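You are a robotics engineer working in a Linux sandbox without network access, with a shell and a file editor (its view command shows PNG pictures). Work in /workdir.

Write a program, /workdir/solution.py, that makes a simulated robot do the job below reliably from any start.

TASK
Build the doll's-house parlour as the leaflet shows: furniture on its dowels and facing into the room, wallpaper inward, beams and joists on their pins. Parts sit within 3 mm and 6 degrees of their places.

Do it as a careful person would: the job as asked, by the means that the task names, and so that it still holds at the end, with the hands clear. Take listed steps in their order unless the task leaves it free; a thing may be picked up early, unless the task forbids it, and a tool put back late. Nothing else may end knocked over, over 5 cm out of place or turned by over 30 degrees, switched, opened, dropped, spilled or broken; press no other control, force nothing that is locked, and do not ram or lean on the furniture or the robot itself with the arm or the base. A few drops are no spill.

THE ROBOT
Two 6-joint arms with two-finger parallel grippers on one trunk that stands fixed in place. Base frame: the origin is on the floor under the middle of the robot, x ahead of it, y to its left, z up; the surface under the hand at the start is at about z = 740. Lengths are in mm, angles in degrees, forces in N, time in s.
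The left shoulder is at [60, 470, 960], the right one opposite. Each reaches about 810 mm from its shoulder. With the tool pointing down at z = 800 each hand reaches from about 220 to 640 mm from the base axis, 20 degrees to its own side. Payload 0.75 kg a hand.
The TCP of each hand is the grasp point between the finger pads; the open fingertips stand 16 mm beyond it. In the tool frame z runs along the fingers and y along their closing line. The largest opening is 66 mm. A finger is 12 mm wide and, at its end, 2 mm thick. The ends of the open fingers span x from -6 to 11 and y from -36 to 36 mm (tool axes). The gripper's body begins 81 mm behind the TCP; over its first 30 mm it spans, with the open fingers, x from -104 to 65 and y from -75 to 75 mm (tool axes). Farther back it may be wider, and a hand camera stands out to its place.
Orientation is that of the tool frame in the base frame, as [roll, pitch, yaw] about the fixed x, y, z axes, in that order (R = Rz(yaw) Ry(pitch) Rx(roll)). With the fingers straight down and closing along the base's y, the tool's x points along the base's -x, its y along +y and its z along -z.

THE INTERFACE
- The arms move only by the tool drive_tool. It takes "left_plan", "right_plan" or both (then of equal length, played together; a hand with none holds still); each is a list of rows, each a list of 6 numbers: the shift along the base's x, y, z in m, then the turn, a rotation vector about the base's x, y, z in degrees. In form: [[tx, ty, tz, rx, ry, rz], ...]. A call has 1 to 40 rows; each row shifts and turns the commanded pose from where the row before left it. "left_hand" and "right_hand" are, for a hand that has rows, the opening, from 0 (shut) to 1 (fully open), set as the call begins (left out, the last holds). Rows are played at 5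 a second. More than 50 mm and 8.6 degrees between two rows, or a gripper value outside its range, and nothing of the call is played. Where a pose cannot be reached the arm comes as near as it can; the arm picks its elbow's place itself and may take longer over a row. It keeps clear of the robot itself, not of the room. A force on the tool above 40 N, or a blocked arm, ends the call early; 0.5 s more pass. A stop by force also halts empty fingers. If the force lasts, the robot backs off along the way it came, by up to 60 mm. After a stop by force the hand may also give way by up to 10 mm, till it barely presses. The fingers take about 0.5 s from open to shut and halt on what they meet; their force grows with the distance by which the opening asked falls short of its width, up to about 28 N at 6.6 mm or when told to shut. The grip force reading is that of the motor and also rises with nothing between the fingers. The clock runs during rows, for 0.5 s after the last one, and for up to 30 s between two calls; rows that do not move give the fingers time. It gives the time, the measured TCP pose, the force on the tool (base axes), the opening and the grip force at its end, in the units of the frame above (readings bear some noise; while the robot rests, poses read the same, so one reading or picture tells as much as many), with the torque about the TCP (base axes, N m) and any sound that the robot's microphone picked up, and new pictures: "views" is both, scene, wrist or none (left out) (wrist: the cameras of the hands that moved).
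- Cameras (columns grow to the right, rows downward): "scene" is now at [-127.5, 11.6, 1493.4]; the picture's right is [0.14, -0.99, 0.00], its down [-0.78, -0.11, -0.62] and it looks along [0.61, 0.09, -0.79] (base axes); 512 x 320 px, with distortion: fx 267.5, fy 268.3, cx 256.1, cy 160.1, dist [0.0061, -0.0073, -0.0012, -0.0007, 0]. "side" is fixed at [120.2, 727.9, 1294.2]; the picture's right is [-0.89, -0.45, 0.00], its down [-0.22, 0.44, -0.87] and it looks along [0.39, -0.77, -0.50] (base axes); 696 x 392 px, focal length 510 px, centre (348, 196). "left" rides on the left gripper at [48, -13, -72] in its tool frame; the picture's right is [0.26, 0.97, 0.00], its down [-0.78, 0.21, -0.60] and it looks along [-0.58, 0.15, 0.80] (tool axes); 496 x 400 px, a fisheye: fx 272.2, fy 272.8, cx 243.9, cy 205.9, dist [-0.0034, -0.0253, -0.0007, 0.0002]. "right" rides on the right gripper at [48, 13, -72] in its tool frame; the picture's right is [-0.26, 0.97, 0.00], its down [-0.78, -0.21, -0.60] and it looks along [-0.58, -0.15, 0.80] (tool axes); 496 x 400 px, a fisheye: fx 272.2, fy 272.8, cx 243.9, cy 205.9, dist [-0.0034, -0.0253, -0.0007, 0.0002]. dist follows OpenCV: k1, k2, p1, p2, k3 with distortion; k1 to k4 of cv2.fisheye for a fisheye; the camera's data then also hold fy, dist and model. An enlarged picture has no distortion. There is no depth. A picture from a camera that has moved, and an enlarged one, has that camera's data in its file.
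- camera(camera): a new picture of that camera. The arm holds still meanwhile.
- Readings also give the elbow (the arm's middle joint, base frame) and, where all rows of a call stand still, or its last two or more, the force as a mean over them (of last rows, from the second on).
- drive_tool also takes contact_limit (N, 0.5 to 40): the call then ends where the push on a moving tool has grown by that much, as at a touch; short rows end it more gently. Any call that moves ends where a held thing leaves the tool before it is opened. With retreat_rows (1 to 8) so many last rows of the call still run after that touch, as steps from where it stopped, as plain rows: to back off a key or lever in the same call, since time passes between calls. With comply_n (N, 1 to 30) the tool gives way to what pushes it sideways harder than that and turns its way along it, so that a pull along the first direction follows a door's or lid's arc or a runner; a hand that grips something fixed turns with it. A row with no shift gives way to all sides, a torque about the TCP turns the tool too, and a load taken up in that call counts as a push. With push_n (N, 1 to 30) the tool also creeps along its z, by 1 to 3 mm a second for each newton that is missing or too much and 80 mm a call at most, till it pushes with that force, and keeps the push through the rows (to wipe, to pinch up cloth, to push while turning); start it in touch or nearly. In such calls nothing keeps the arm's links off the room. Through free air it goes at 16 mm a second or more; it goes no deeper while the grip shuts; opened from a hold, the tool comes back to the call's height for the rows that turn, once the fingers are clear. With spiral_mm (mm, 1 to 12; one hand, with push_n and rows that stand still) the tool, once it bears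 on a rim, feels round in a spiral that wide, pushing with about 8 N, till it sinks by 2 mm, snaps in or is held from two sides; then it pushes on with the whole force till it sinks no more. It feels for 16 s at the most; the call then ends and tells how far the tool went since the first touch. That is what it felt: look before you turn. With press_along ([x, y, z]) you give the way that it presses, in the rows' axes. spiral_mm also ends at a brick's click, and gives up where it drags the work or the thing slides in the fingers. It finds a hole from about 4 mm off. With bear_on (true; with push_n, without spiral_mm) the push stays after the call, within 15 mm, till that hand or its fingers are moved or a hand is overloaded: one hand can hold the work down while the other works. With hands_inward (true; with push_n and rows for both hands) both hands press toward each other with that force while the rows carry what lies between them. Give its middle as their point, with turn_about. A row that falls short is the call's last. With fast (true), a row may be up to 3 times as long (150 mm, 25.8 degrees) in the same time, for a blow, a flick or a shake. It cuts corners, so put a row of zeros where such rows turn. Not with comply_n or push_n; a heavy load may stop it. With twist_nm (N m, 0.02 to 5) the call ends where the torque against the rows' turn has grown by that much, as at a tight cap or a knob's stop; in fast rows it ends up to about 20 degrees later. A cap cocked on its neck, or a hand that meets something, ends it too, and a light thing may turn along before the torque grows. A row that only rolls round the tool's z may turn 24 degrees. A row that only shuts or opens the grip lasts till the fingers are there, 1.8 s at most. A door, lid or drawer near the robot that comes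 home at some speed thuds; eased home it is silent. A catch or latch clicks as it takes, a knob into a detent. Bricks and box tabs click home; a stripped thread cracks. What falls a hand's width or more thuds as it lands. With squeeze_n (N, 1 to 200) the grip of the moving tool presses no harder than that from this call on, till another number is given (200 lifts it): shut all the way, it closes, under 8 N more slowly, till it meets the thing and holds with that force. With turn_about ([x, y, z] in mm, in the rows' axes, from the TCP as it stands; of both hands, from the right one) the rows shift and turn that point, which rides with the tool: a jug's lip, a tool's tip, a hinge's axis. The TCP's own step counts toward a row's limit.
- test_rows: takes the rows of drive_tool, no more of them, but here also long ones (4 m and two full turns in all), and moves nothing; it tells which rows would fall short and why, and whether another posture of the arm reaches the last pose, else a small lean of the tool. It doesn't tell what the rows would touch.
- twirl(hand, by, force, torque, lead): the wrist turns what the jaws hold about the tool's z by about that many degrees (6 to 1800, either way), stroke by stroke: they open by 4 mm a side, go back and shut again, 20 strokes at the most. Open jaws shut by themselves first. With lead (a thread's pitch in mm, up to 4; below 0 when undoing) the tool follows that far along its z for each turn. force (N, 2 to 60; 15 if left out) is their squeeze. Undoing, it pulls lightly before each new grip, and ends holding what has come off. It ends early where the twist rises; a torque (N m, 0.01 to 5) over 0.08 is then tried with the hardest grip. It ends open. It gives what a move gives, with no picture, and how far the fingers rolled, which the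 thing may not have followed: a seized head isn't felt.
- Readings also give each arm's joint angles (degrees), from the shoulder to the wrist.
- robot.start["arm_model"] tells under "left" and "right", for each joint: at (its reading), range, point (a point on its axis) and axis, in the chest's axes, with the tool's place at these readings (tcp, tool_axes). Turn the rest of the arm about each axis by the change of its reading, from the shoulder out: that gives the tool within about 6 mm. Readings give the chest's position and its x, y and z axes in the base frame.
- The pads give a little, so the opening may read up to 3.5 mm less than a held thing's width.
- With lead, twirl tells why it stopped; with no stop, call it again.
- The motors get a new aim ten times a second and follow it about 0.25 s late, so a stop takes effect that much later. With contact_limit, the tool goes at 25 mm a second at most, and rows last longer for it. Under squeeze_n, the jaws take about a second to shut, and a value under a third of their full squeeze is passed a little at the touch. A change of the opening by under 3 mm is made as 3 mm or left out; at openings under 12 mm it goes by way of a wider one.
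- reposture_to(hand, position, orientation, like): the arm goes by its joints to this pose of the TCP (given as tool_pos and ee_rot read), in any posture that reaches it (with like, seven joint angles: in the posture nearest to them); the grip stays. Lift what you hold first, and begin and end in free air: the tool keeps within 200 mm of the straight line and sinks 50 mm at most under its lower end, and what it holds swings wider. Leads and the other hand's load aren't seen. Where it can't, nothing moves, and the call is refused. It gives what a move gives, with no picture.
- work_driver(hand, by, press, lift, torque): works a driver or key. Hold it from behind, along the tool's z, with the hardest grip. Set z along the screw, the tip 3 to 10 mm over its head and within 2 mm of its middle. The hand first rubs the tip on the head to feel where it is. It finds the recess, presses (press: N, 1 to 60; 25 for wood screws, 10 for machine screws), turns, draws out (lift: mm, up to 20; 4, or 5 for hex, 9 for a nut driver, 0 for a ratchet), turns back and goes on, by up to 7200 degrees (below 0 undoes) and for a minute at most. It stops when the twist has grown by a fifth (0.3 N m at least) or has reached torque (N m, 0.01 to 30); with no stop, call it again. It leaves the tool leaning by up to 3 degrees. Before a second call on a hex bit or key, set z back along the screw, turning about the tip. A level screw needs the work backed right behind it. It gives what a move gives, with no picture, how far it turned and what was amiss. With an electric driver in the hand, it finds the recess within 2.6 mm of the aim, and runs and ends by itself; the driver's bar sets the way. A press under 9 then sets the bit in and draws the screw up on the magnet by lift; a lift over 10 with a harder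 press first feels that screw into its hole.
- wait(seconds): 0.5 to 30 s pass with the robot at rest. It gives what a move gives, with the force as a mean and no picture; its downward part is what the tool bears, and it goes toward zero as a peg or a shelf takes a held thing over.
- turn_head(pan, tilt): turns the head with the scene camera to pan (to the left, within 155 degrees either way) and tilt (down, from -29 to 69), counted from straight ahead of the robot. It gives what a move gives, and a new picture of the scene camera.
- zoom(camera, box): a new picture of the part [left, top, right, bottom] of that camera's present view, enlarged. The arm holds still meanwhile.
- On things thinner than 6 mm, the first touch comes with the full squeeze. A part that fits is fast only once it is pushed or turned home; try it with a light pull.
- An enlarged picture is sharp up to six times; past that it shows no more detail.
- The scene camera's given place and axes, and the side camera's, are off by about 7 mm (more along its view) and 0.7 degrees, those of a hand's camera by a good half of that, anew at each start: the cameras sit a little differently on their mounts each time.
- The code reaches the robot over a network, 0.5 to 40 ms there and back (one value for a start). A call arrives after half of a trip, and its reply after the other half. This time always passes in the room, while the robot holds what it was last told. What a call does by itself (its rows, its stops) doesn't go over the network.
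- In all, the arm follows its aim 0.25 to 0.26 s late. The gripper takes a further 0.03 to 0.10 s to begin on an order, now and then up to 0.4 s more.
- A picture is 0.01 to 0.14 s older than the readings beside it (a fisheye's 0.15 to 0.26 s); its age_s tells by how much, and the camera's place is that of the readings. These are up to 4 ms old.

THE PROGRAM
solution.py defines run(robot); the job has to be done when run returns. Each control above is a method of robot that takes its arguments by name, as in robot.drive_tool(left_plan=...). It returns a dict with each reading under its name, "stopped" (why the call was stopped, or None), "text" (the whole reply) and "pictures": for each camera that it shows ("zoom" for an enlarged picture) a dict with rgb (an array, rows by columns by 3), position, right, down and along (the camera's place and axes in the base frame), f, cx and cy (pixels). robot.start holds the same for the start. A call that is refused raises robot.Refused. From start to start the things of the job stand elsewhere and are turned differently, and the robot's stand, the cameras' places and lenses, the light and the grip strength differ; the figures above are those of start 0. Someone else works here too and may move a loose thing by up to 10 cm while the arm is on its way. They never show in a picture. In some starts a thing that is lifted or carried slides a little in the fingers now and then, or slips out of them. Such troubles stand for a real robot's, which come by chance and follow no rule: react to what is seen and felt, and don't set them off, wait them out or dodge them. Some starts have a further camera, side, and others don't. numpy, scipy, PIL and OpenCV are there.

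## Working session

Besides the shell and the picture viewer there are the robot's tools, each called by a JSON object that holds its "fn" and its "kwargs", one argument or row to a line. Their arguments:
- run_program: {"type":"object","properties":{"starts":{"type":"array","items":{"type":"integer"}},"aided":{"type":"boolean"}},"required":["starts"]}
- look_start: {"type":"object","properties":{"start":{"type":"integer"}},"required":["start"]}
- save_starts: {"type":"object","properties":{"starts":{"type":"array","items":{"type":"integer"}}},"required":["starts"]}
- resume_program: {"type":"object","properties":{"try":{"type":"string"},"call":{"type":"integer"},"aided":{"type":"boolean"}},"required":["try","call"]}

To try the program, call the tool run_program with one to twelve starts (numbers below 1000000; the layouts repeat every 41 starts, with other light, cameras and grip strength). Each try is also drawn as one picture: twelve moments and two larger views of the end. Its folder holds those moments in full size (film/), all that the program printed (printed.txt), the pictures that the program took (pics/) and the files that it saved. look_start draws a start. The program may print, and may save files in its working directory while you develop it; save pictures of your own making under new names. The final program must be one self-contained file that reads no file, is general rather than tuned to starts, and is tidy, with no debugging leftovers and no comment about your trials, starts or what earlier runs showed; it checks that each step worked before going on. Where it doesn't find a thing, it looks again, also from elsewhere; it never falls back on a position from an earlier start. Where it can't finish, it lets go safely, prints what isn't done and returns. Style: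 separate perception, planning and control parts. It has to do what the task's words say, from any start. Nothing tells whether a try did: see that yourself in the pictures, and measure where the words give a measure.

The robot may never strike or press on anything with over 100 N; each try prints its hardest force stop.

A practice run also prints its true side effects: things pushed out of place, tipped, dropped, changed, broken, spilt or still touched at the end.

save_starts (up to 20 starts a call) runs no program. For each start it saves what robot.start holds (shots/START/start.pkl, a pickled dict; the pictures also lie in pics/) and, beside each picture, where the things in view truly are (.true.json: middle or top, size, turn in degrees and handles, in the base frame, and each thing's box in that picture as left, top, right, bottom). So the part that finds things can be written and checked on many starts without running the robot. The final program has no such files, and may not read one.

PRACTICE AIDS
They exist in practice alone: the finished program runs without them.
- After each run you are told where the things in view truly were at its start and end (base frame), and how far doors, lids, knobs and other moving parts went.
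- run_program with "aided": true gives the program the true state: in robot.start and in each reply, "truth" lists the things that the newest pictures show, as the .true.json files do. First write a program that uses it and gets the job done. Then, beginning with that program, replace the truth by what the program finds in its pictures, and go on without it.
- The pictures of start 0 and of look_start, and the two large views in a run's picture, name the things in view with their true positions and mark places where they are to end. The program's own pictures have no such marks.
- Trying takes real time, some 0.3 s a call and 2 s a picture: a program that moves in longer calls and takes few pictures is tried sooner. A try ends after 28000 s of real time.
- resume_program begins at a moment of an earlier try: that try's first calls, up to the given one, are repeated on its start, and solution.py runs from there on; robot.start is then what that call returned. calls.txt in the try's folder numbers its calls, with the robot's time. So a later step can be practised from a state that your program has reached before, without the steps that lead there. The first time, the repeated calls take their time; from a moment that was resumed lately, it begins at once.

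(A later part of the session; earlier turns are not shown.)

```bash
cd /workdir && ls && wc -l src/*.py && cat build.sh && cat dev/spy.py dev/state.py dev/x6.py dev/lg.sh dev/res.sh
```

```text
build.sh
dev
pics
runs
shots
solution.py
src
start0
v
   186 src/00_head.py
   176 src/10_models.py
   101 src/15_arm.py
   312 src/20_vision.py
    79 src/22_reckon.py
    58 src/23_world.py
    33 src/24_kit.py
   188 src/25_search.py
   108 src/26_eyes.py
   116 src/27_finder.py
   133 src/30_paths.py
   137 src/31_grasps.py
   334 src/33_plans.py
   116 src/40_hand.py
    88 src/42_moves.py
   196 src/44_job.py
   156 src/46_build.py
  2517 total
#!/bin/sh
# build.sh [dev files]: concatenate the sources (and dev add-ons) into solution.py
cd /workdir; cat src/*.py "$@" > solution.py

# ---------------- development aids ----------------
import pickle,time,os,traceback
np.set_printoptions(precision=2,suppress=True,linewidth=190)
OVERLAYS=os.path.exists('/workdir/dev/overlays')
_log=open('log.txt','w');_S={'n':0,'t':0,'calls':0};os.makedirs('ov',exist_ok=True)
def log(*a): print(*a,file=_log,flush=True)
KINDS={'fireplace':'fireplace','dresser':'dresser','clock':'clock','armchair':'armchair','table':'table','post':'post','long wall':'long wall','door':'door wall','window':'window wall','beam':'beam','joist':'joist'}
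def _draw(view,outs):
    im=(255*(view.rgb[...,::-1].clip(0,255)/255)**.6).astype(np.uint8);im=cv2.resize(im,None,fx=1.5,fy=1.5,interpolation=cv2.INTER_CUBIC)
    for o in outs:
        if not len(o): continue
        o.search(4);pl,su=o.match(np.zeros(len(o)),0.8)
        for q,s in zip(o.pixels,su): cv2.circle(im,tuple(np.rint(((q+.5)*1.5-.5)*4).astype(int)),3,(0,255,0) if s>0.5 else (0,0,255),-1,cv2.LINE_AA,2)
    return im
def _wrap(cls,name,after=None,before=None):
    f=getattr(cls,name)
    def g(*a,**k):
        st=before(*a,**k) if before else None
        r=f(*a,**k)
        if after: after(r,st,*a,**k)
        return r
    setattr(cls,name,g)
def _call(r,st,s,control,**k):
    _S['t']=r.get('time',_S['t']);_S['calls']+=1;_S['last']=r
    x=[l for l in r['text'].split('\n') if not any(l.startswith(p) for p in('time','left_','right_','left joints','right joints','chest','head pan'))]
    if control=='drive_tool' and any('pic' not in l for l in x): log('   TEXT',[l for l in x if 'pic' not in l])
_wrap(Link,'call',_call)
def _fh(r,st,s,h,*a,**k):
    d=gap(st,s.world.tool(h));sd=np.sqrt(np.diag(r.doubt))
    if np.abs(d[:3]).max()>1.2 or sd[:3].max()>.45: log('    look',h.name[0],d,'sd',sd)
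_wrap(Eyes,'from_hand',_fh,lambda s,h,*a,**k:s.world.tool(h))
def _ms(f,st,s,part,views,doubt=None):
    _S['n']+=1;n=_S['n']
    log('   measure#%d'%n,part.name,'d',gap(st,part.pose),f and ('sh %.2f'%f.share,np.round(f.counts).astype(int).tolist()),f and np.sqrt(np.diag(f.covariance)),'at',part.pose[:3,3],'lean %.1f yaw %.1f'%(lean_of(part.pose),yaw_of(part.pose)))
    if not OVERLAYS: return
    ims=[_draw(v,[s._outline(v,part)]) for v in views];H=max(i.shape[0] for i in ims)
    cv2.imwrite('ov/%03d.jpg'%n,np.hstack([np.pad(i,((0,H-i.shape[0]),(0,0),(0,0))) for i in ims]),[1,88])
_wrap(Eyes,'measure',_ms,lambda s,part,*a,**k:part.pose)
_wrap(Mover,'travel',lambda r,st,s,h,T,*a,**k:log('  travel',h.name[0],'err',gap(T,s.world.tool(h)),'q',h.q.round(),'t %.0f c%d'%(_S['t'],_S['calls'])))
_wrap(Mover,'glide',lambda r,st,s,h,*T,**k:log('  glide',h.name[0],'by',gap(st,T[-1])[:3].round(1),'err',gap(T[-1],s.world.tool(h)),'F',h.force,'op',h.opening),lambda s,h,*a,**k:s.world.tool(h))
_wrap(Handler,'_close_on',lambda r,st,s,p,h:log(' closed',h.hand.name,round(h.width,1),h.hand.opening,'c%d'%_S['calls']))
def gdesc(h,P=np.eye(4)):
    T=P@h.grasp;z=T[:3,2];return '%s w%.0f at%s tilt%.0f az%.0f'%(h.hand.name[0],h.width,apply(h.grasp,PAD).round().astype(int),np.degrees(np.arccos(-z[2])),np.degrees(np.arctan2(z[1],z[0])))+(' skew%d'%h.skew if h.skew else '')
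_wrap(Planner,'plan',lambda r,st,s,p,pl:log(' plan',p.name,r and '%.1f %s %s'%(r.cost,[gdesc(h,p.pose if k==0 else pl.pose) for k,h in enumerate(r.holds)],'' if r.place is pl else 'PARK %s'%r.place.pose[:3,3]),'%.1fs'%(time.time()-st)),lambda *a:time.time())
_wrap(Handler,'fit',lambda r,st,s,p,pl:log(' FITTED',p.name,(p.pose[:3,3]-pl.pose[:3,3]),'lean %.1f'%lean_of(p.pose),'t %.0f c%d'%(_S['t'],_S['calls'])),lambda s,p,pl:(dump(),log(' fit',p.name,pl.pose[:3,3],'c%d'%_S['calls'])))
_wrap(Handler,'_engage',lambda r,st,s,p,pl,L:log(' ENGAGE',p.name,r,gap(L.seat,p.pose),'e%d s%d l%d'%(L.early,L.skew,L.lean),'c%d'%_S['calls']))
_wrap(Handler,'_lower',lambda r,st,s,p,pl,L:log(' LOWER',p.name,r,gap(L.seat,p.pose),'c%d'%_S['calls']))
_wrap(Mover,'circle',lambda r,st,s,p,at,rad:log('  CIRCLE',rad,'from',st,'to',gap(at,p.pose)[:3]),lambda s,p,at,rad:gap(at,p.pose)[:3])
_wrap(Finder,'locate',lambda r,st,s,p,views,*a:log('  locate',p.name,'held' if p.holder else 'free','%.2f'%r,len(views),'d',gap(st,p.pose)),lambda s,p,*a:p.pose)
_wrap(Finder,'score',lambda r,st,s,p,v,*a:r<0.15 and log('  score',p.name,p.middle.round(),'wrist' if v.fisheye else 'head','%.2f'%r))
_wrap(Finder,'search',lambda r,st,s,k,v:log(' SEARCH',k,r and (r.middle.round(1),'lean %.0f yaw %.0f'%(lean_of(r.pose),yaw_of(r.pose))),'c%d'%_S['calls']))
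_wrap(Builder,'_fill',None,lambda s,pl,step:(dump(),log('PART',pl.kind,'c%d'%_S['calls'],'cpu %.0f wall %.0f'%(time.process_time(),time.time()-_T0))))
_wrap(Builder,'_recover',None,lambda s:(dump(),log('RECOVER','c%d'%_S['calls'])))
_T0=time.time();_print=print
def print(*a,**k):
    _print(*a,**k)
    if 'file' not in k: _print('PRINT',*a,file=_log,flush=True)
def truth_parts(truth):
    w=min((t for t in truth if 'post' in t['name']),key=lambda t:t['centre'][1]);O=np.array([w['centre'][0]+145,w['centre'][1]-194,750.]);out=[]
    for t in truth:
        k=next(v for n,v in KINDS.items() if n in t['name']);R=turn(t['yaw']*Z)
        out.append(Part(k,pose(np.array(t['centre'])-O-R@SHAPES[k].middle,R),STANDING+spread_of(0,(0,2*('wall' in k),0))))
    return out

def dump():
    os.makedirs('st',exist_ok=True);pickle.dump(pack(_S['B'],_S['steps']),open('st/%d.pkl'%_S['calls'],'wb'))
def resumed(link,steps):
    if 'arm_model' in link.robot.start and link.robot.start.get('time',1)==0: return None
    run_,call=open('/workdir/dev/resume.txt').read().split();_S['calls']=int(call)
    return unpack(pickle.load(open('/workdir/runs/%s/st/%s.pkl'%(run_,call),'rb')),link,steps)
_ot=Mover.open_to
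def _ot2(hand,opening,*a,**k):
    r=_ot(hand,opening,*a,**k);log('  open',hand.name[0],round(opening,1),'->',hand.opening,'grip',r[hand.name+'_gripper_force'],'F',hand.force);return r
Mover.open_to=staticmethod(_ot2)

# ---------------- dump and restore of the program's state ----------------
def pack(B,steps):
    w=B.world;places=[p for s in steps for p in s];vd=lambda v:{k:x for k,x in v.__dict__.items() if k not in('masks',)}
    return dict(reck=w.reckoning.__dict__,hands=[{k:x for k,x in h.__dict__.items() if k!='link'} for h in w.hands],
      parts=[{**{k:x for k,x in p.__dict__.items() if k not in('shape','holder','place','hold')},'hold':p.hold and {**p.hold.__dict__,'hand':None},'holder':p.holder and p.holder.name,'place':places.index(p.place) if p.place else None} for p in w.parts],
      head=vd(B.eyes.head_view),mounts=[B.eyes.mounts.get(h) for h in w.hands],lenses=[vd(B.eyes.lenses[h]) if h in B.eyes.lenses else None for h in w.hands])
def unpack(d,link,steps):
    def mk(cls,x): o=cls.__new__(cls);o.__dict__.update(x);return o
    hands=[mk(Hand,{**h,'link':link}) for h in d['hands']];w=World(d['reck']['first_kit'],hands);w.reckoning.__dict__.update(d['reck'])
    places=[p for s in steps for p in s]
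    for x in d['parts']:
        p=Part(x['name'],x['pose'],x['doubt']);p.__dict__.update(x);p.holder=next((h for h in hands if h.name==x['holder']),None)
        p.hold=x['hold'] and mk(Hold,{**x['hold'],'hand':p.holder})
        p.place=None if x['place'] is None else places[x['place']]
        if p.place: p.place.part=p
        w.parts.append(p)
    e=Eyes(link,w,mk(View,{**d['head'],'masks':[]}))
    for h,m,l in zip(hands,d['mounts'],d['lenses']):
        if l: e.mounts[h],e.lenses[h]=m,mk(View,{**l,'masks':[]})
    if link: link.listeners+=[h.read for h in hands]+[w.refresh]
    return Builder(w,e)

def run(robot):
    steps=_S['steps']=leaflet_steps();B=None
    try:
        B=_S['B']=resumed(Link(robot),steps)
        if B is None: B=_S['B']=set_up(robot);B.prepare()
        B.build(steps)
    except Trouble as t: print('Stopped:',t)
    except Exception: print(traceback.format_exc())
    if B: dump();B.withdraw()
    print([p.kind for s in steps for p in s if not p.part],'c%d cpu %.0f wall %.0f'%(_S['calls'],time.process_time(),time.time()-_T0))
#!/bin/sh
cd /workdir; cat runs/$1_*/log.txt | cut -c1-190 | grep -v "^  File\|^    ~\|^    r=f" | sed 's/np.float64//g; s/  */ /g; s/\[ /[/g; s/ \]/]/g'
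#!/bin/sh
cd /workdir; echo "$(basename runs/$1_*) $2" > dev/resume.txt; ./build.sh dev/spy.py dev/state.py dev/x6.py
```

```bash
cd /workdir && cat src/44_job.py src/46_build.py
```

```text
# ======================================================================================
# Control: handling one part
# ======================================================================================

class Handler:
    """Picks a part up, passes it from hand to hand and sets it, checking each stage by sight."""

    def __init__(self, world, planner, eyes, finder, mover):
        self.world, self.planner, self.eyes, self.finder, self.mover = world, planner, eyes, finder, mover

    def _lose(self, part):
        self.world.forget(part)
        return Trouble(f"the {part.name} is not where it was")

    def _head_view(self, part):
        return self.eyes.from_head(apply(part.pose, part.shape.points))

    def _in_fingers(self, hand, slide, pivot, firm=1.3):
        """Covariance of a part's pose between the pads, which it may have slid along."""
        tool = self.world.tool(hand)
        axes = np.kron(np.eye(2), tool[:3, :3])
        return repivot(axes @ spread_of((slide, 0.5 * firm, slide), (firm, 1.5 * slide, firm)) @ axes.T, apply(tool, PAD), pivot)

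    def holds(self, part):
        return part.holder.opening > max(part.hold.width - 6, 0.8)

    def watch(self, part, slide, reply=None, helped=False):
        """Measure how a part lies in the fingers, maybe with the help of the other hand's camera. Returns the views."""
        hand = part.holder
        views = [self.eyes.from_hand(hand, reply), self._head_view(part)]
        if helped:
            views.append(self.eyes.from_hand(self.world.other(hand)))
        tool = self.world.tool(hand)
        rivals = [motion(np.r_[back * tool[:3, 2] - drop * Z, angle * tool[:3, 1]], apply(tool, PAD)) @ part.pose
                  for angle in (0, -9, 9, -20, 20) for back, drop in ((0, 0), (6, 0), (0, 7))][1:] + flipped(part)
        score = self.finder.locate(part, views, self._in_fingers(hand, slide, part.middle), rivals if slide > 1 else [])
        if not self.holds(part) or score < 0:
            raise Trouble(f"the {part.name} does not show in the {hand.name} hand")
        return views

    def _check_approach(self, part, view):
        """Make sure that a part and its neighbours are still where they were, before the fingers go among them."""
        near = [p for p in self.world.loose() if np.linalg.norm(p.middle - part.middle) < 130 + p.shape.radius]
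        gone = self.finder.gone(near, [view, self.eyes.from_head(np.vstack([apply(p.pose, p.shape.points) for p in near]))])
        for moved_part in gone:
            self.world.forget(moved_part)
        if gone:
            raise Trouble(f"the {gone[0].name} has been moved")

    def _close_on(self, part, hold):
        """Bring the open fingers round a part, by sight, and shut them."""
        hand, mover, grasp, planned = hold.hand, self.mover, hold.grasp @ skewing(hold.skew), part.pose
        reply = mover.travel(hand, part.pose @ grasp @ pose(-STAND_OFF * Z), hold.opening, look=True,
                             check=None if part.holder else lambda view: self._check_approach(part, view))
        views = [self.eyes.from_hand(hand, reply), self.eyes.from_hand(part.holder) if part.holder else self._head_view(part)]
        doubt = spread_of(2.5, 2.5) if part.holder else part.doubt
        if self.finder.locate(part, views, doubt, flipped(part)) < 0.3:
            raise Trouble(f"the {part.name} does not show") if part.holder else self._lose(part)
        if np.linalg.norm(gap(planned @ grasp, part.pose @ grasp) * (1, 1, 1, 0.7, 0.7, 0.7)) > 11:
            raise Trouble(f"the {part.name} lies otherwise than was thought")
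        for back, share in ((14, 0.3), (0, 0.15), (0, 0.15), (0, 0.15)):
            goal = part.pose @ grasp @ pose(-back * Z)
            if (np.abs((inverse(goal) @ self.world.tool(hand))[:3, 3]) < (1.8, 1.3, 1.8)).all():
                break
            self.eyes.measure(part, [self.eyes.from_hand(hand, mover.glide(hand, goal, look=True))], doubt * share)
        mover.open_to(hand, 0)
        mover.open_to(hand, 0)
        if not max(hold.width - 5, 0.8) < hand.opening < hold.width + 4.5 + 0.3 * abs(hold.skew):
            mover.open_to(hand, hold.opening)
            mover.glide(hand, self.world.tool(hand) @ pose(-STAND_OFF * Z))
            raise Trouble(f"the fingers missed the {part.name}")

    def _take(self, part, hold):
        """Shut the fingers on a part, and reckon that the pads square and centre it."""
        self._close_on(part, hold)
        grip = inverse(self.world.tool(hold.hand)) @ part.pose
        square = motion(np.r_[0, 0, 0, np.degrees(np.cross(grip[:3, :3] @ hold.grasp[:3, 1], Y))], PAD) @ grip
        part.holder, part.hold, part.grip = hold.hand, hold, shifted(square, -apply(square, apply(hold.grasp, PAD))[1] * Y)
        self.world.refresh()

    def pick(self, part, hold):
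        self._take(part, hold)
        tool = self.world.tool(hold.hand)
        reply = self.mover.glide(hold.hand, shifted(tool, 14 * Z), shifted(tool, LIFT * Z) @ pose(-4 * Z), step=4, free=False, look=True)
        self.watch(part, 2, reply)

    def pass_over(self, part, hold, meeting):
        giver, opening, mover = part.holder, part.hold.opening - 4, self.mover
        mover.travel(giver, meeting @ inverse(part.grip))
        self._take(part, hold)
        mover.open_to(giver, opening)
        mover.glide(giver, self.world.tool(giver) @ pose(-45 * Z), step=7)
        self.watch(part, 1.5, helped=True)

    def _hover(self, part, place):
        """Bring a held part over its place, and see how it lies in the fingers. Returns its Landing and the views."""
        for _ in range(3):
            landing = self.planner.landing(part, place)
            if landing is None:
                break
            hover = landing.at(place.entry + HOVER + 8)
            views = self.watch(part, 2.5, self.mover.travel(part.holder, hover @ inverse(part.grip), look=True))
            if difference(part.name, part.pose, hover) < 5:
                return landing, views
        raise Trouble(f"the {part.name} has shifted in the fingers")

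    def _let_go(self, part, rest):
        """Open the fingers and draw them back. Returns what the hand then sees."""
        hand = part.holder
        self.mover.relax(hand)
        self.mover.open_to(hand, max(part.hold.width, hand.opening) + 7)
        part.holder, part.pose, tool = None, rest, self.world.tool(hand)
        return self.eyes.from_hand(hand, self.mover.glide(
            hand, shifted(tool, Z) @ pose(-14 * Z), shifted(tool, 4 * Z) @ pose(-36 * Z), look=True))

    def put_down(self, part, place):
        landing, _ = self._hover(part, place)
        self.mover.carry(part, landing.at(-3), step=4, free=False)
        if self.finder.locate(part, [self._let_go(part, landing.seat), self._head_view(part)], STANDING) < 0.3:
            raise self._lose(part)

    def _post_watcher(self, part, place, landing, views):
        """Send the free hand to where its camera best shows a held part's foot over its place."""
        watcher = self.world.other(part.holder)
        tools = [landing.at(height) @ inverse(part.grip) @ pose(-back * Z)
                 for height, back in ((landing.early, 0), (landing.early, 30), (place.entry, 0))]
        vantages = self.planner.vantages(watcher, apply(landing.at(place.entry + 12), (0, 0, part.shape.low[2])), tools)
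        if vantages:
            self.mover.travel(watcher, self.eyes.best_vantage(watcher, vantages, part, views), FULL_OPENING)

    def _engage(self, part, place, landing):
        """Centre a part just over what takes it, and feel it in. Returns whether it has sunk."""
        mover, entry = self.mover, place.entry

        def sunk():
            return part.pose[2, 3] < landing.seat[2, 3] + entry - 2.5

        self.watch(part, 0.8, mover.carry(part, landing.at(entry + HOVER), look=True), helped=True)
        for _ in range(3):
            hover = landing.at(entry + HOVER - 1)
            if np.linalg.norm(gap(hover, part.pose)[:2]) < 0.8:
                break
            mover.carry(part, hover)
        mover.carry(part, landing.at(entry - 6), step=3, free=False)
        for radii in ((0.8, 3), (3, 5.5)):
            if not sunk():
                mover.circle(part, landing.at(entry - 6), radii)
        return sunk()

    def _lower(self, part, place, landing):
        """Lower an engaged part to where it is let go. Returns whether it is seen to be there."""
        if landing.lean:
            part.grip = inverse(skewing(landing.skew)) @ part.grip
            self.mover.carry(part, shifted(landing.seat, (place.entry - 12) * Z), step=3, free=False)
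        goal = shifted(landing.seat, landing.early * Z)
        for press in (4 * (not landing.early), 10):
            self.watch(part, 1, self.mover.carry(part, shifted(goal, -press * Z), free=False, look=True), helped=True)
            if (np.linalg.norm(gap(goal, part.pose)[:2]) < 2.2 and part.pose[2, 3] < goal[2, 3] + (4 if landing.early else 2)
                    and lean_of(part.pose) < 3):
                return True
        return False

    def fit(self, part, place):
        landing, views = self._hover(part, place)
        self._post_watcher(part, place, landing, views)
        self.watch(part, 2, helped=True)
        for _ in range(6):
            if self._engage(part, place, landing) and self._lower(part, place, landing):
                break
            self.mover.carry(part, shifted(part.pose, (landing.seat[2, 3] + place.entry + HOVER - part.pose[2, 3]) * Z), free=False)
        else:
            raise Trouble(f"the {part.name} does not go in")
        watcher = self.world.other(part.holder)
        views = [self._let_go(part, landing.seat), self.eyes.from_hand(watcher), self._head_view(part)]
        hung = [shifted(landing.seat, rise * Z) for rise in np.arange(6, landing.early + 7, 6)]
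        if self.finder.locate(part, views, spread_of((1, 1, 2), 1.5), hung + flipped(part)) < 0.2:
            raise self._lose(part)
        if not place.takes(part):
            raise Trouble(f"the {part.name} does not sit right")

    def bring(self, part, place, plan):
        for _ in range(9):
            if not part.holder:
                self.pick(part, plan.holds[0])
            elif len(plan.holds) > 1:
                self.pass_over(part, plan.holds[1], plan.meetings[0])
            elif plan.place is not place:
                self.put_down(part, plan.place)
            else:
                return self.fit(part, place)
            plan = self.planner.plan(part, place)
            if plan is None:
                break
        raise Trouble(f"no way to bring the {part.name} to its place")


# ======================================================================================
# Control: the job as a whole
# ======================================================================================

def looking(side, x, y, z, heading, tilt):
    """A tool pose in the kit frame, given as for the left hand, that points down and somewhat inward."""
    return pose((x, y * side, z), turn(-heading * side * Z) @ turn(-tilt * Y) @ np.diag([-1.0, 1, -1]))


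class Builder:
    """Follows the leaflet step by step, and recovers from what goes wrong."""

    ATTEMPTS = 7
    LOOKOUTS = [(-75, 75, 230, 30, 25), (-130, 250, 230, 0, 15), (-130, 450, 200, 0, 15), (-30, 300, 250, 0, 35),
                (-170, 60, 200, 60, 5), (20, 150, 260, 60, 35)]

    def __init__(self, world, eyes):
        self.world, self.eyes = world, eyes
        self.planner, self.finder = Planner(world), Finder(world, eyes)
        self.mover = Mover(world, self.planner, eyes)
        self.handler = Handler(world, self.planner, eyes, self.finder, self.mover)

    def _warm_up(self, hand):
        """Let a hand see its own fingers and the floor from two sides, to learn its errors."""
        replies = [self.mover.travel(hand, looking(hand.side, -75, 75, 200, 30, 25), FULL_OPENING, look=True)]
        replies += [self.mover.open_to(hand, opening, look=True) for opening in (40, 18)]
        self.eyes.calibrate(hand, replies)
        self.eyes.from_hand(hand, replies[-1])
        self.eyes.from_hand(hand, self.mover.travel(hand, looking(hand.side, -100, 130, 210, 70, 35), 50, look=True))
        self.mover.rest(hand)

    def prepare(self):
        self.finder.check_slots()
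        self.finder.find_missing(self.finder.overview())
        for hand in self.world.hands:
            self._warm_up(hand)
        if self.finder.missing():
            self._seek_by_hand()

    def _seek_by_hand(self):
        for hand in self.world.hands:
            for lookout in self.LOOKOUTS:
                if self.finder.missing() and not self.world.load(hand):
                    with contextlib.suppress(Trouble):
                        reply = self.mover.travel(hand, looking(hand.side, *lookout), FULL_OPENING, look=True)
                        self.finder.find_missing([self.eyes.from_hand(hand, reply)])
            if not self.world.load(hand):
                self.mover.rest(hand)

    def _seek(self):
        """Look for the parts that are missing: with the head, the arms out of its way, and then with the hands."""
        for hand in self.world.hands:
            if not self.world.load(hand):
                self.mover.rest(hand)
        self.finder.find_missing(self.finder.overview())
        if self.finder.missing():
            self._seek_by_hand()

    def _take_stock(self, parts):
        """Forget those of some parts that the head sees gone. Returns whether there were any."""
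        gone = []
        for band in (-1, 0, 1):
            group = [part for part in parts if np.clip(round(part.middle[1] / 280), -1, 1) == band]
            if group:
                gone += self.finder.gone(group, [self.eyes.from_head(np.vstack([apply(p.pose, p.shape.points) for p in group]))])
        for part in gone:
            self.world.forget(part)
        return bool(gone)

    def _recover(self):
        """After a trouble: see what the hands still hold, free them, and find what has gone astray."""
        for hand in self.world.hands:
            load = self.world.load(hand)
            if load and not self.handler.holds(load):
                self.world.forget(load)
                load = None
            if not load and not self.mover.resting(hand):
                self.mover.open_to(hand, min(hand.opening + 10, FULL_OPENING))
                self.mover.rest(hand)
        self._take_stock([part for part in self.world.parts if not part.holder])
        if self.finder.missing():
            self._seek()

    def _choose(self, place, step):
        """The best (part, plan) for a place, with an eye to a twin place that is still to be filled."""
        parts = ([part for part in self.world.parts if part.holder and part.name == place.kind]
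                 or [part for part in self.world.loose() if part.name == place.kind])
        twins = [other for other in step if other is not place and other.kind == place.kind and not other.part]
        options = []
        for part in parts:
            plan = self.planner.plan(part, place)
            if plan:
                onward = self.planner.plan(parts[part is parts[0]], twins[0]) if len(parts) == 2 == len(twins) + 1 else plan
                options.append((plan.cost + (onward.cost if onward else 40), part, plan))
        if not options:
            raise Trouble(f"no way to bring a {place.kind} to its place" if parts else f"no {place.kind} was found")
        return min(options, key=lambda option: option[0])[1:]

    def _fill(self, place, step):
        trouble = None
        for _ in range(self.ATTEMPTS):
            try:
                if trouble:
                    self._recover()
                elif self._take_stock(self.world.loose()):
                    self._seek()
                part, plan = self._choose(place, step)
                return self.handler.bring(part, place, plan)
            except Trouble as error:
                trouble = error
                print(f"Trying again: {trouble}")
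        raise trouble

    def build(self, steps):
        for _ in range(2 * sum(map(len, steps))):
            open_places = [(place, step) for step in steps for place in step if not place.part]
            if not open_places:
                return
            self._fill(*open_places[0])

    def withdraw(self):
        for hand in self.world.hands:
            self.mover.rest(hand)


def set_up(robot):
    """Move the arms out of the head's view, and find the kit."""
    link = Link(robot)
    hands = [Hand(link, name) for name in SIDES]
    link.listeners += [hand.read for hand in hands]
    for hand in hands:
        hand.swing_to(backward(hand.side, rest_pose(hand.side)))
    for pan, tilt in ((0, 46), (0, 54), (-20, 46), (20, 46), (0, 36)):
        view = View(link.call("turn_head", pan=pan, tilt=tilt)["pictures"]["scene"])
        kit = find_kit(view)
        if kit is not None:
            world = World(kit, hands)
            link.listeners.append(world.refresh)
            return Builder(world, Eyes(link, world, view))
    raise Trouble("the kit was not found")


def run(robot):
    steps, builder = leaflet_steps(), None
    try:
        builder = set_up(robot)
        builder.prepare()
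        builder.build(steps)
    except Trouble as trouble:
        print(f"Stopped: {trouble}")
    if builder:
        builder.withdraw()
    undone = [place.kind for step in steps for place in step if not place.part]
    print("Not in place: " + ", ".join(undone) if undone else "The parlour is built.")
```

```bash
cd /workdir && cat src/00_head.py src/10_models.py src/15_arm.py
```

```text
"""Build the doll's-house parlour with two arms.

The file has four parts: geometry and models, perception, planning and control.
Lengths are in mm and angles in degrees; a pose is a 4 x 4 matrix.
"""
import contextlib
import copy
import itertools

import cv2
import numpy as np
from scipy.ndimage import gaussian_filter1d, maximum_filter1d
from scipy.spatial import ConvexHull
from scipy.spatial.transform import Rotation

# ======================================================================================
# Geometry
# ======================================================================================

X, Y, Z = np.eye(3)


def unit(v):
    v = np.asarray(v, float)
    return v / np.maximum(np.linalg.norm(v, axis=-1, keepdims=True), 1e-12)


def turn(vector):
    """Rotation matrix of a rotation vector in degrees."""
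    return cv2.Rodrigues(np.radians(np.asarray(vector, float)))[0]


def turn_vector(matrix):
    return Rotation.from_matrix(matrix[:3, :3]).as_rotvec(degrees=True)


def pose(position=(0, 0, 0), rotation=None):
    T = np.eye(4)
    T[:3, 3] = position
    if rotation is not None:
        T[:3, :3] = rotation
    return T


def upright(x, y, z, yaw):
    return pose((x, y, z), turn(yaw * Z))


def inverse(T):
    return pose(-T[:3, :3].T @ T[:3, 3], T[:3, :3].T)


def apply(T, points):
    return np.asarray(points, float) @ T[:3, :3].T + T[:3, 3]


def shifted(T, by):
    return pose(T[:3, 3] + by, T[:3, :3])


def motion(twist, pivot):
    """The rigid motion that turns by twist[3:] about pivot and shifts by twist[:3]."""
    R = turn(twist[3:])
    return pose(pivot + twist[:3] - R @ pivot, R)


def twist_of(M, pivot):
    return np.r_[apply(M, pivot) - pivot, turn_vector(M)]


def gap(A, B):
    """Shift and turn, in the outer frame, that lead from pose A to pose B."""
    return np.r_[B[:3, 3] - A[:3, 3], turn_vector(B[:3, :3] @ A[:3, :3].T)]


def blend(A, B, share):
    step = gap(A, B) * share
    return pose(A[:3, 3] + step[:3], turn(step[3:]) @ A[:3, :3])


def yaw_of(T):
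    return np.degrees(np.arctan2(T[1, 0], T[0, 0]))


def lean_of(T):
    return np.degrees(np.arccos(np.clip(T[2, 2], -1, 1)))


def wrap(angle):
    return (angle + 180) % 360 - 180


def slab(z, xs, ys):
    return [(x, y, z) for x in xs for y in ys]


def brick(xs, ys, zs):
    return slab(zs[0], xs, ys) + slab(zs[1], xs, ys)


class Solid:
    """A convex piece of one colour. Trust says how well its edges match the real thing."""

    def __init__(self, points, colour, trust=1.0):
        self.points, self.colour, self.trust = np.asarray(points, float), colour, trust


def box(xs, ys, zs, colour, trust=1.0):
    return Solid(list(itertools.product(xs, ys, zs)), colour, trust)


def lathe(x, y, profile, colour, trust=1.0, sides=12):
    """A round piece about an upright axis; profile lists (radius, height)."""
    a = np.arange(sides) * 2 * np.pi / sides
    grow = 2 / (1 + np.cos(np.pi / sides))
    return Solid([(x + grow * r * np.cos(t), y + grow * r * np.sin(t), z)
                  for r, z in profile for t in a], colour, trust)


def moved(solid, T):
    return Solid(apply(T, solid.points), solid.colour, solid.trust)


class Shape:
    """Convex solids and printed lines, laid out for ray casting, edge sampling and clearance tests."""

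    def __init__(self, solids, lines=()):
        self.solids, self.lines = solids, np.array(lines, float).reshape(-1, 2, 3)
        self.points = np.vstack([s.points for s in solids])
        planes, owner, edges, volumes, first = [], [], [], [], 0
        for index, solid in enumerate(solids):
            hull = ConvexHull(solid.points)
            alike = np.abs(hull.equations[:, None] - hull.equations).max(-1) < 1e-5
            kept, face = np.unique(alike.argmax(1), return_inverse=True)
            for a, neighbours in enumerate(hull.neighbors):
                for k, b in enumerate(neighbours):
                    if face[a] < face[b]:
                        ends = np.delete(hull.simplices[a], k) + first
                        edges.append((*ends, face[a] + len(owner), face[b] + len(owner)))
            planes.append(hull.equations[kept])
            volumes.append(hull.volume)
            owner += [index] * len(kept)
            first += len(solid.points)
        self.planes, self.owner, self.edges = np.vstack(planes), np.array(owner), np.array(edges)
        normals = self.planes[:, :3]
        self.creased = (normals[self.edges[:, 2]] * normals[self.edges[:, 3]]).sum(1) < 0.6
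        self.colours = np.array([solids[i].colour for i in owner], float)
        self.trust = np.array([solids[i].trust for i in owner])
        self.low, self.high = self.points.min(0), self.points.max(0)
        self.middle = (self.low + self.high) / 2
        self.centre = np.average([s.points.mean(0) for s in solids], axis=0, weights=volumes)
        self.radius = np.linalg.norm(self.points - self.middle, axis=1).max()
        spans = [np.c_[s.points.min(0), s.points.max(0)] for s in solids]
        self.blocks = np.array([brick(*span) for span in spans if np.ptp(span, axis=1).min() > 0.6], float)

    def cast(self, origin, rays):
        """For rays from one origin: one over the distance to the first hit (0: none), and its face."""
        height = self.planes[:, :3] @ origin + self.planes[:, 3]
        height[np.abs(height) < 1e-6] = 1e-6
        outside = np.bincount(self.owner, height > 0) > 0
        front = np.flatnonzero(height > 0)
        back = np.flatnonzero((height < 0) & outside[self.owner])
        if not len(front):
            return np.zeros(len(rays)), np.zeros(len(rays), int)
        slopes = (-self.planes[:, :3] / height[:, None]).astype(np.float32)
        rays = rays.T.astype(np.float32)
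        entries = slopes[front] @ rays
        starts = np.flatnonzero(np.diff(self.owner[front], prepend=-1))
        enter = np.minimum.reduceat(entries, starts)
        leave = np.maximum.reduceat(slopes[back] @ rays,
                                    np.flatnonzero(np.diff(self.owner[back], prepend=-1)))
        enter[(enter <= leave) | (enter < 0)] = 0
        solid = np.flatnonzero(outside)[enter.argmax(0)]
        entries[self.owner[front][:, None] != solid] = np.inf
        return enter.max(0), front[entries.argmin(0)]


class Body:
    """A shape at a pose."""

    def __init__(self, name, shape, at=None):
        self.name, self.shape, self.pose = name, shape, np.eye(4) if at is None else at

    @property
    def middle(self):
        return apply(self.pose, self.shape.middle)


# ======================================================================================
# Models. The kit frame has its origin under the middle of the parlour floor, on the mat,
# with x to the back of the room and y to its left. A part's own frame has x along its
# long side and its front towards -y, with the origin in the middle of its foot.
# ======================================================================================

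GREEN, BENCH, PINE, OAK, DARK = (98, 128, 108), (180, 160, 106), (164, 138, 88), (202, 165, 90), (78, 70, 58)
RUG, CREAM, BLACK, DOWEL, WALNUT = (164, 71, 63), (215, 208, 148), (18, 17, 14), (205, 188, 130), (98, 71, 46)
PALE, WHITE, BLUE, RUBBER = (210, 196, 135), (220, 232, 208), (58, 77, 108), (30, 29, 26)

FLOOR_TOP, BENCH_TOP = 18.0, -10.0
MAT_X, MAT_Y = (-190.0, 130.0), (-400.0, 400.0)
BENCH_X, BENCH_Y = (-240.0, 560.0), 645.0
SOCKETS = [(x, y) for x in (65, -65) for y in (100, -100)]
POST_HEIGHT, WALL_HEIGHT, BEAM_HEIGHT = 110.0, 108.0, 9.5


def both(size):
    return np.array([-size, size], float)


def peg(x, y, z, radius, height, trust):
    return lathe(x, y, [(radius, z), (radius, z + height - 1.3), (radius - 0.9, z + height)], DOWEL, trust)


def patch(x, y, z, radius, colour):
    return lathe(x, y, [(radius, z), (radius, z + 0.05)], colour, 0.4)


def dial(x, y, z, radius, colour):
    return moved(patch(0, 0, 0, radius, colour), pose((x, y, z), turn(90 * X)))


def cushion(xs, ys, zs, bevel=1.5):
    spans = [(min(s), max(s)) for s in (xs, ys, zs)]
    points = [p for k in range(3) for p in itertools.product(
        *[(low, high) if j == k else (low + bevel, high - bevel) for j, (low, high) in enumerate(spans)])]
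    return Solid(points, BLUE, 0.6)


def mat_shape():
    lines = [[(x, MAT_Y[0], 0), (x, MAT_Y[1], 0)] for x in 50 * np.arange(-3, 4) - 30.55]
    lines += [[(MAT_X[0], y, 0), (MAT_X[1], y, 0)] for y in 50 * np.arange(-7, 8) - 0.42]
    return Shape([box((-190, 129.2), both(399.85), (-0.05, 0), GREEN),
                  box((-189.99, 129.19), both(399.84), (BENCH_TOP, -0.02), (150, 110, 60)),
                  box(BENCH_X, both(BENCH_Y), (-40, BENCH_TOP), BENCH, 1e-9)], lines)


DOWELS = [(52, 74), (52, 48), (52, 18), (52, -18), (53, -63), (-18, 32), (-8.84, -34.63), (-19.16, -49.37)]


def floor_shape():
    top = FLOOR_TOP - 0.15
    solids = [box(both(83.1), both(118), (0, top), DARK), box(both(83.11), both(94.75), (top - 0.01, top + 0.02), OAK),
              box((-59.9, 19.8), (-76, 68.5), (top, top + 0.04), CREAM, 0.3),
              box((-58, 17.9), (-74.1, 66.6), (top, top + 0.06), RUG)]
    solids += [box(x + both(5.2), y + both(5.2), (top, top + 0.03), BLACK, 0.5) for x, y in SOCKETS]
    solids += [peg(x, y, top, 2.45, 6.6, 0.5) for x, y in DOWELS]
    for side in (-1, 1):
        solids += [box(side * np.array([84.1, 92]), both(60), (0, 7.5), PINE),
                   box(both(50), side * np.array([119, 127]), (0, 7.5), PINE)]
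    border = [(x, y, top + 0.06) for x, y in ((-49.6, -65.7), (9.5, -65.7), (9.5, 58.2), (-49.6, 58.2))]
    return Shape(solids, [(border[k], border[k - 1]) for k in range(4)])


def wall_rack_shape():
    solids = []
    for x, side in itertools.product((-45.1, 24.8, 94.8), (-1, 1)):
        xs = x + side * np.array([3, 9.9])
        solids.append(box(xs, 272 + both(55.8), (0, 5.3), PINE))
        solids += [box(xs, 272 + end + both(3.8), (5.3, 17.3), PINE) for end in (-50, 50)]
    return Shape(solids)


FIXTURES = [Body("mat", mat_shape()), Body("floor", floor_shape()), Body("wall rack", wall_rack_shape()),
            Body("post rack", Shape([box(-145 + both(16), 272 + both(96), (0, 14), PINE)])),
            Body("rails", Shape([box((-45, 113.9), y + both(3.9), (0, 7.8), PINE) for y in (-330, -220.3)]))]


def fireplace_shape():
    return Shape([box(both(28), both(8.95), (0, 8.2), WHITE), box(both(28), both(8.95), (48.2, 51.8), WHITE),
                  box(both(26), (-4.9, 8.94), (38.2, 48.2), WHITE), box(both(16), (6.4, 8.93), (8.2, 38.2), (36, 36, 32))]
                 + [box((16 * s, 26 * s), (-4.9, 8.94), (8.2, 38.2), WHITE) for s in (-1, 1)])


def dresser_shape():
    return Shape([box(both(23), both(8.9), (0, 36.1), PALE), box(both(23), (-1.8, 8.9), (36.1, 76.2), PALE),
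                  box(both(23), (-4.85, 8.9), (76.2, 78.9), PALE),
                  box(both(22.9), (-1.82, -1.8), (36.1, 76.2), (125, 115, 75), 0.3)]
                 + [dial(x, -1.82, z, 5, WHITE) for x in (-14.5, 0, 14.5) for z in (47.5, 66)])


def clock_shape():
    return Shape([box(both(10.9), both(7.8), (0, 7.8), WALNUT), box(both(9.9), both(6.6), (7.8, 22), WALNUT),
                  box(both(7.4), (-5.2, 6.2), (22, 64.4), WALNUT), box(both(9.9), both(6.8), (64.4, 84.9), WALNUT),
                  dial(0, -6.8, 74.5, 7.6, WHITE)])


def armchair_shape():
    return Shape([box(both(16.85), both(15.85), (0, 9.2), WALNUT), cushion(both(11), (-15.75, 9.2), (7.7, 18.6)),
                  cushion(both(16.8), (9.2, 15.8), (7.7, 43.85))]
                 + [cushion((11 * s, 16.8 * s), (-15.75, 9.2), (7.7, 27.9)) for s in (-1, 1)])


def table_shape():
    return Shape([lathe(0, 0, [(13.65, 0), (13.65, 7.9)], WALNUT, sides=24), lathe(0, 0, [(5.6, 7.9), (5.6, 26)], WALNUT),
                  lathe(0, 0, [(20.95, 26), (20.95, 33)], (108, 80, 56), sides=24)])


def post_shape():
    corners = [box((2.8 * a, 8.75 * a), (2.8 * b, 8.75 * b), (0, POST_HEIGHT + 0.01), WALNUT) for a in (-1, 1) for b in (-1, 1)]
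    return Shape(corners + [box(both(4.85), both(4.85), (0, POST_HEIGHT), WALNUT, 0.3), peg(0, 0, POST_HEIGHT, 3, 11, 1),
                            box(both(4.8), both(4.8), (-11, 0), DOWEL)])


def wall_shape(half, paper, fittings):
    """A papered panel; fittings lists (half width, heights, how far proud, colour, trust)."""
    return Shape([box(both(half), both(2), (0, 107.6), PALE),
                  box(both(half + 0.01), (-2.02, -2), (32.9, 107.61), paper),
                  box(both(half + 0.01), (-2.02, -2), (-0.01, 32.9), (205, 215, 190))]
                 + [box(both(w), (-2 - proud, -2), zs, colour, trust) for w, zs, proud, colour, trust in fittings])


def beam_shape():
    return Shape([box(both(108.8), both(9), (0, BEAM_HEIGHT), WALNUT)]
                 + [peg(x, 0, BEAM_HEIGHT, 2.35, 9.4, 0.6) for x in both(36)]
                 + [patch(x, 0, BEAM_HEIGHT, 3.6, (30, 24, 18)) for x in both(100)])


def joist_shape():
    return Shape([box(both(74), both(6.5), (0, 8.7), PALE)] + [patch(x, 0, 8.7, 2.95, (78, 66, 40)) for x in both(65)])


SHAPES = {
    "fireplace": fireplace_shape(), "dresser": dresser_shape(), "clock": clock_shape(),
    "armchair": armchair_shape(), "table": table_shape(), "post": post_shape(),
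    "long wall": wall_shape(94.35, (232, 222, 128), [(17.8, (61.9, 87.6), 1.5, (200, 165, 65), 0.5),
                                                    (15.3, (64.4, 85.1), 1.52, (135, 175, 155), 0.4)]),
    "door wall": wall_shape(59.25, (215, 166, 152), [(18.8, (0.1, 82.5), 0.5, (102, 88, 62), 1)]),
    "window wall": wall_shape(59.25, (134, 177, 135), [(21.9, (34.2, 89.8), 1.5, WHITE, 1),
                                                      (18.9, (37.7, 86.3), 1.52, (125, 170, 195), 0.4)]),
    "beam": beam_shape(), "joist": joist_shape()}

TURNS = {"table": 24, "post": 4, "beam": 2, "joist": 2}
SYMMETRIES = {kind: np.array([upright(0, 0, 0, 360 * k / TURNS.get(kind, 1)) for k in range(TURNS.get(kind, 1))])
              for kind in SHAPES}


class Book(dict):
    """A table whose entries are worked out when first asked for."""

    def __init__(self, make):
        super().__init__()
        self.make = make

    def __missing__(self, key):
        self[key] = self.make(key)
        return self[key]


def finger_shape(side, trust, grow=0.0):
    """One finger in the tool frame, with the hand shut."""
    wider = both(grow)
    tip = slab(16 + grow, wider + (-1.1, 8.9), wider + (-0.1, 1.4))
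    knuckle = slab(-34, wider + (-18.7, 18.7), wider + (4.7, 23.4))
    root = (slab(-34.01, wider + (-19.7, 20.7), wider + (4.2, 25)) + slab(-46, wider + (-27, 30), wider + (4, 27))
            + slab(-56, wider + (-27, 30), wider + (4.5, 27)) + slab(-78, (-20, 20), wider + (5, 28)))
    return Shape([Solid(np.array(tip + knuckle) * (1, side, 1), RUBBER, trust),
                  Solid(np.array(root) * (1, side, 1), RUBBER, 0)])


FINGERS = {side: finger_shape(side, 1) for side in (-1, 1)}
FINGER_MASKS = {side: finger_shape(side, 0, 1.2) for side in (-1, 1)}
FULL_OPENING = 66.0


# The arms. Joint angles q hold six values; all of these functions take stacks of them too.

SIDES = {"left": 1, "right": -1}
SHOULDER = np.array([60.0, 470.0, 960.0])
LINKS = np.array([(0, 0, 0), (59.5, 0, 300), (0, 0, 300), (0, 0, 0), (0, 0, 0), (0, 0, 199.8)])
UPPER_ARM, ELBOW_KINK = np.hypot(59.5, 300), np.degrees(np.arctan2(59.5, 300))
JOINT_LOW, JOINT_HIGH = np.array([-90, -60, 15, -172, 11, -172]), np.array([110, 70, 174, 172, 124, 172])


def spin(axis, angle):
    """Rotation matrices about the coordinate axis of that index."""
    angle = np.radians(angle)
    R = np.zeros(np.shape(angle) + (3, 3))
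    a, b = (axis + 1) % 3, (axis + 2) % 3
    R[..., axis, axis] = 1
    R[..., a, a] = R[..., b, b] = np.cos(angle)
    R[..., b, a], R[..., a, b] = np.sin(angle), -np.sin(angle)
    return R


def link_poses(side, q):
    """Pose of each link at its far end, in the base frame; the last one is the tool's."""
    q = np.asarray(q, float)
    poses = np.tile(np.eye(4), q.shape + (1, 1))
    R, p = np.eye(3), SHOULDER * (1, side, 1)
    for j, axis in enumerate((2, 1, 1, 2, 1, 2)):
        R = R @ spin(axis, q[..., j] * (-side if axis == 2 else 1))
        p = p + R @ LINKS[j]
        poses[..., j, :3, :3], poses[..., j, :3, 3] = R, p
    return poses


def forward(side, q):
    return link_poses(side, q)[..., 5, :, :]


def joint_axes(side, links):
    return np.array([-side * T[:3, 2] if j in (0, 3, 5) else T[:3, 1] for j, T in enumerate(links)])


def joint_motions(side, q, pivot):
    """The twist about pivot that one degree of each joint makes, as columns."""
    links = link_poses(side, q)
    axes, points = joint_axes(side, links), links[[0, 0, 1, 2, 3, 4], :3, 3]
    return np.c_[np.radians(np.cross(axes, pivot - points)), axes].T


def gravity_levers(side, q):
    """For each joint, the torque of a unit weight at unit distance along upper arm, forearm and hand."""
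    links = link_poses(side, q)
    along = np.array([unit(links[1, :3, :3] @ LINKS[1]), links[2, :3, 2], links[5, :3, 2]])
    return joint_axes(side, links) @ np.cross(Z, along).T * (np.arange(6)[:, None] <= (1, 2, 4))


def backward(side, T):
    """Joint angles, with the elbow up, for tool poses; beyond reach the elbow comes out straight."""
    wrist = T[..., :3, 3] - LINKS[5, 2] * T[..., :3, 2] - SHOULDER * (1, side, 1)
    heading = np.degrees(np.arctan2(wrist[..., 1], wrist[..., 0]))
    bend = np.arccos(np.clip(((wrist ** 2).sum(-1) - UPPER_ARM ** 2 - 300 ** 2) / (600 * UPPER_ARM), -1, 1))
    shoulder = np.degrees(np.arctan2(np.hypot(wrist[..., 0], wrist[..., 1]), wrist[..., 2])
                          - np.arctan2(300 * np.sin(bend), UPPER_ARM + 300 * np.cos(bend))) - ELBOW_KINK
    elbow = np.degrees(bend) + ELBOW_KINK
    M = np.swapaxes(spin(2, heading) @ spin(1, shoulder + elbow), -1, -2) @ T[..., :3, :3]
    hand = np.degrees([np.arctan2(M[..., 1, 2], M[..., 0, 2]), np.arccos(np.clip(M[..., 2, 2], -1, 1)),
                       np.arctan2(M[..., 2, 1], -M[..., 2, 0])])
    return np.stack([-side * heading, shoulder, elbow, -side * hand[0], hand[1], -side * hand[2]], -1)


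def within_limits(q, margin=0.0):
    return ((q > JOINT_LOW + margin) & (q < JOINT_HIGH - margin)).all(-1)


def hand_pieces(side, opening):
    """Corners of the convex pieces of a hand, in the tool frame; the two finger ends come first."""
    tip = slab(16, (-1.5, 9.5), (0, 2)) + slab(-34, (-19, 19), (3, 23.5))
    root = brick((-27, 30), (4, 28), (-34, -78))
    fingers = [(np.array(piece) + (0, opening / 2, 0)) * (1, s, 1) for piece in (tip, root) for s in (-1, 1)]
    return np.array(fingers + [brick((-22, 30), both(77), (-77, -108)), brick((-120, -22), both(25), (-84, -140)),
                               brick((30, 65), both(13) - 13 * side, (-69, -105)),
                               brick((-42, 32), both(32), (-108, -225))], float)


def hand_blocks(side, opening):
    """The same hand as boxes along the tool's axes, with its tapering fingers cut in slices."""
    pieces, cuts = hand_pieces(side, opening), (0, 0.12, 0.27, 0.48, 0.72, 1)
    return np.vstack([[np.vstack([p[:4] + share * (p[4:] - p[:4]) for share in ends])
                       for p in pieces[:2] for ends in zip(cuts, cuts[1:])], pieces[2:]])


FOREARM = np.array([brick(both(28), both(32), (25, -320))], float)
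UPPER_LINK = np.array([slab(20, both(30), both(35)) + slab(-300, both(30) - 59.5, both(35))], float)


def arm_mask(pieces):
    return Shape([Solid(corners, RUBBER, 0) for corners in pieces])


PALM_MASKS = {side: arm_mask(hand_pieces(side, 0)[4:]) for side in (-1, 1)}
LINK_MASKS = {1: arm_mask(UPPER_LINK), 2: arm_mask(FOREARM)}
```

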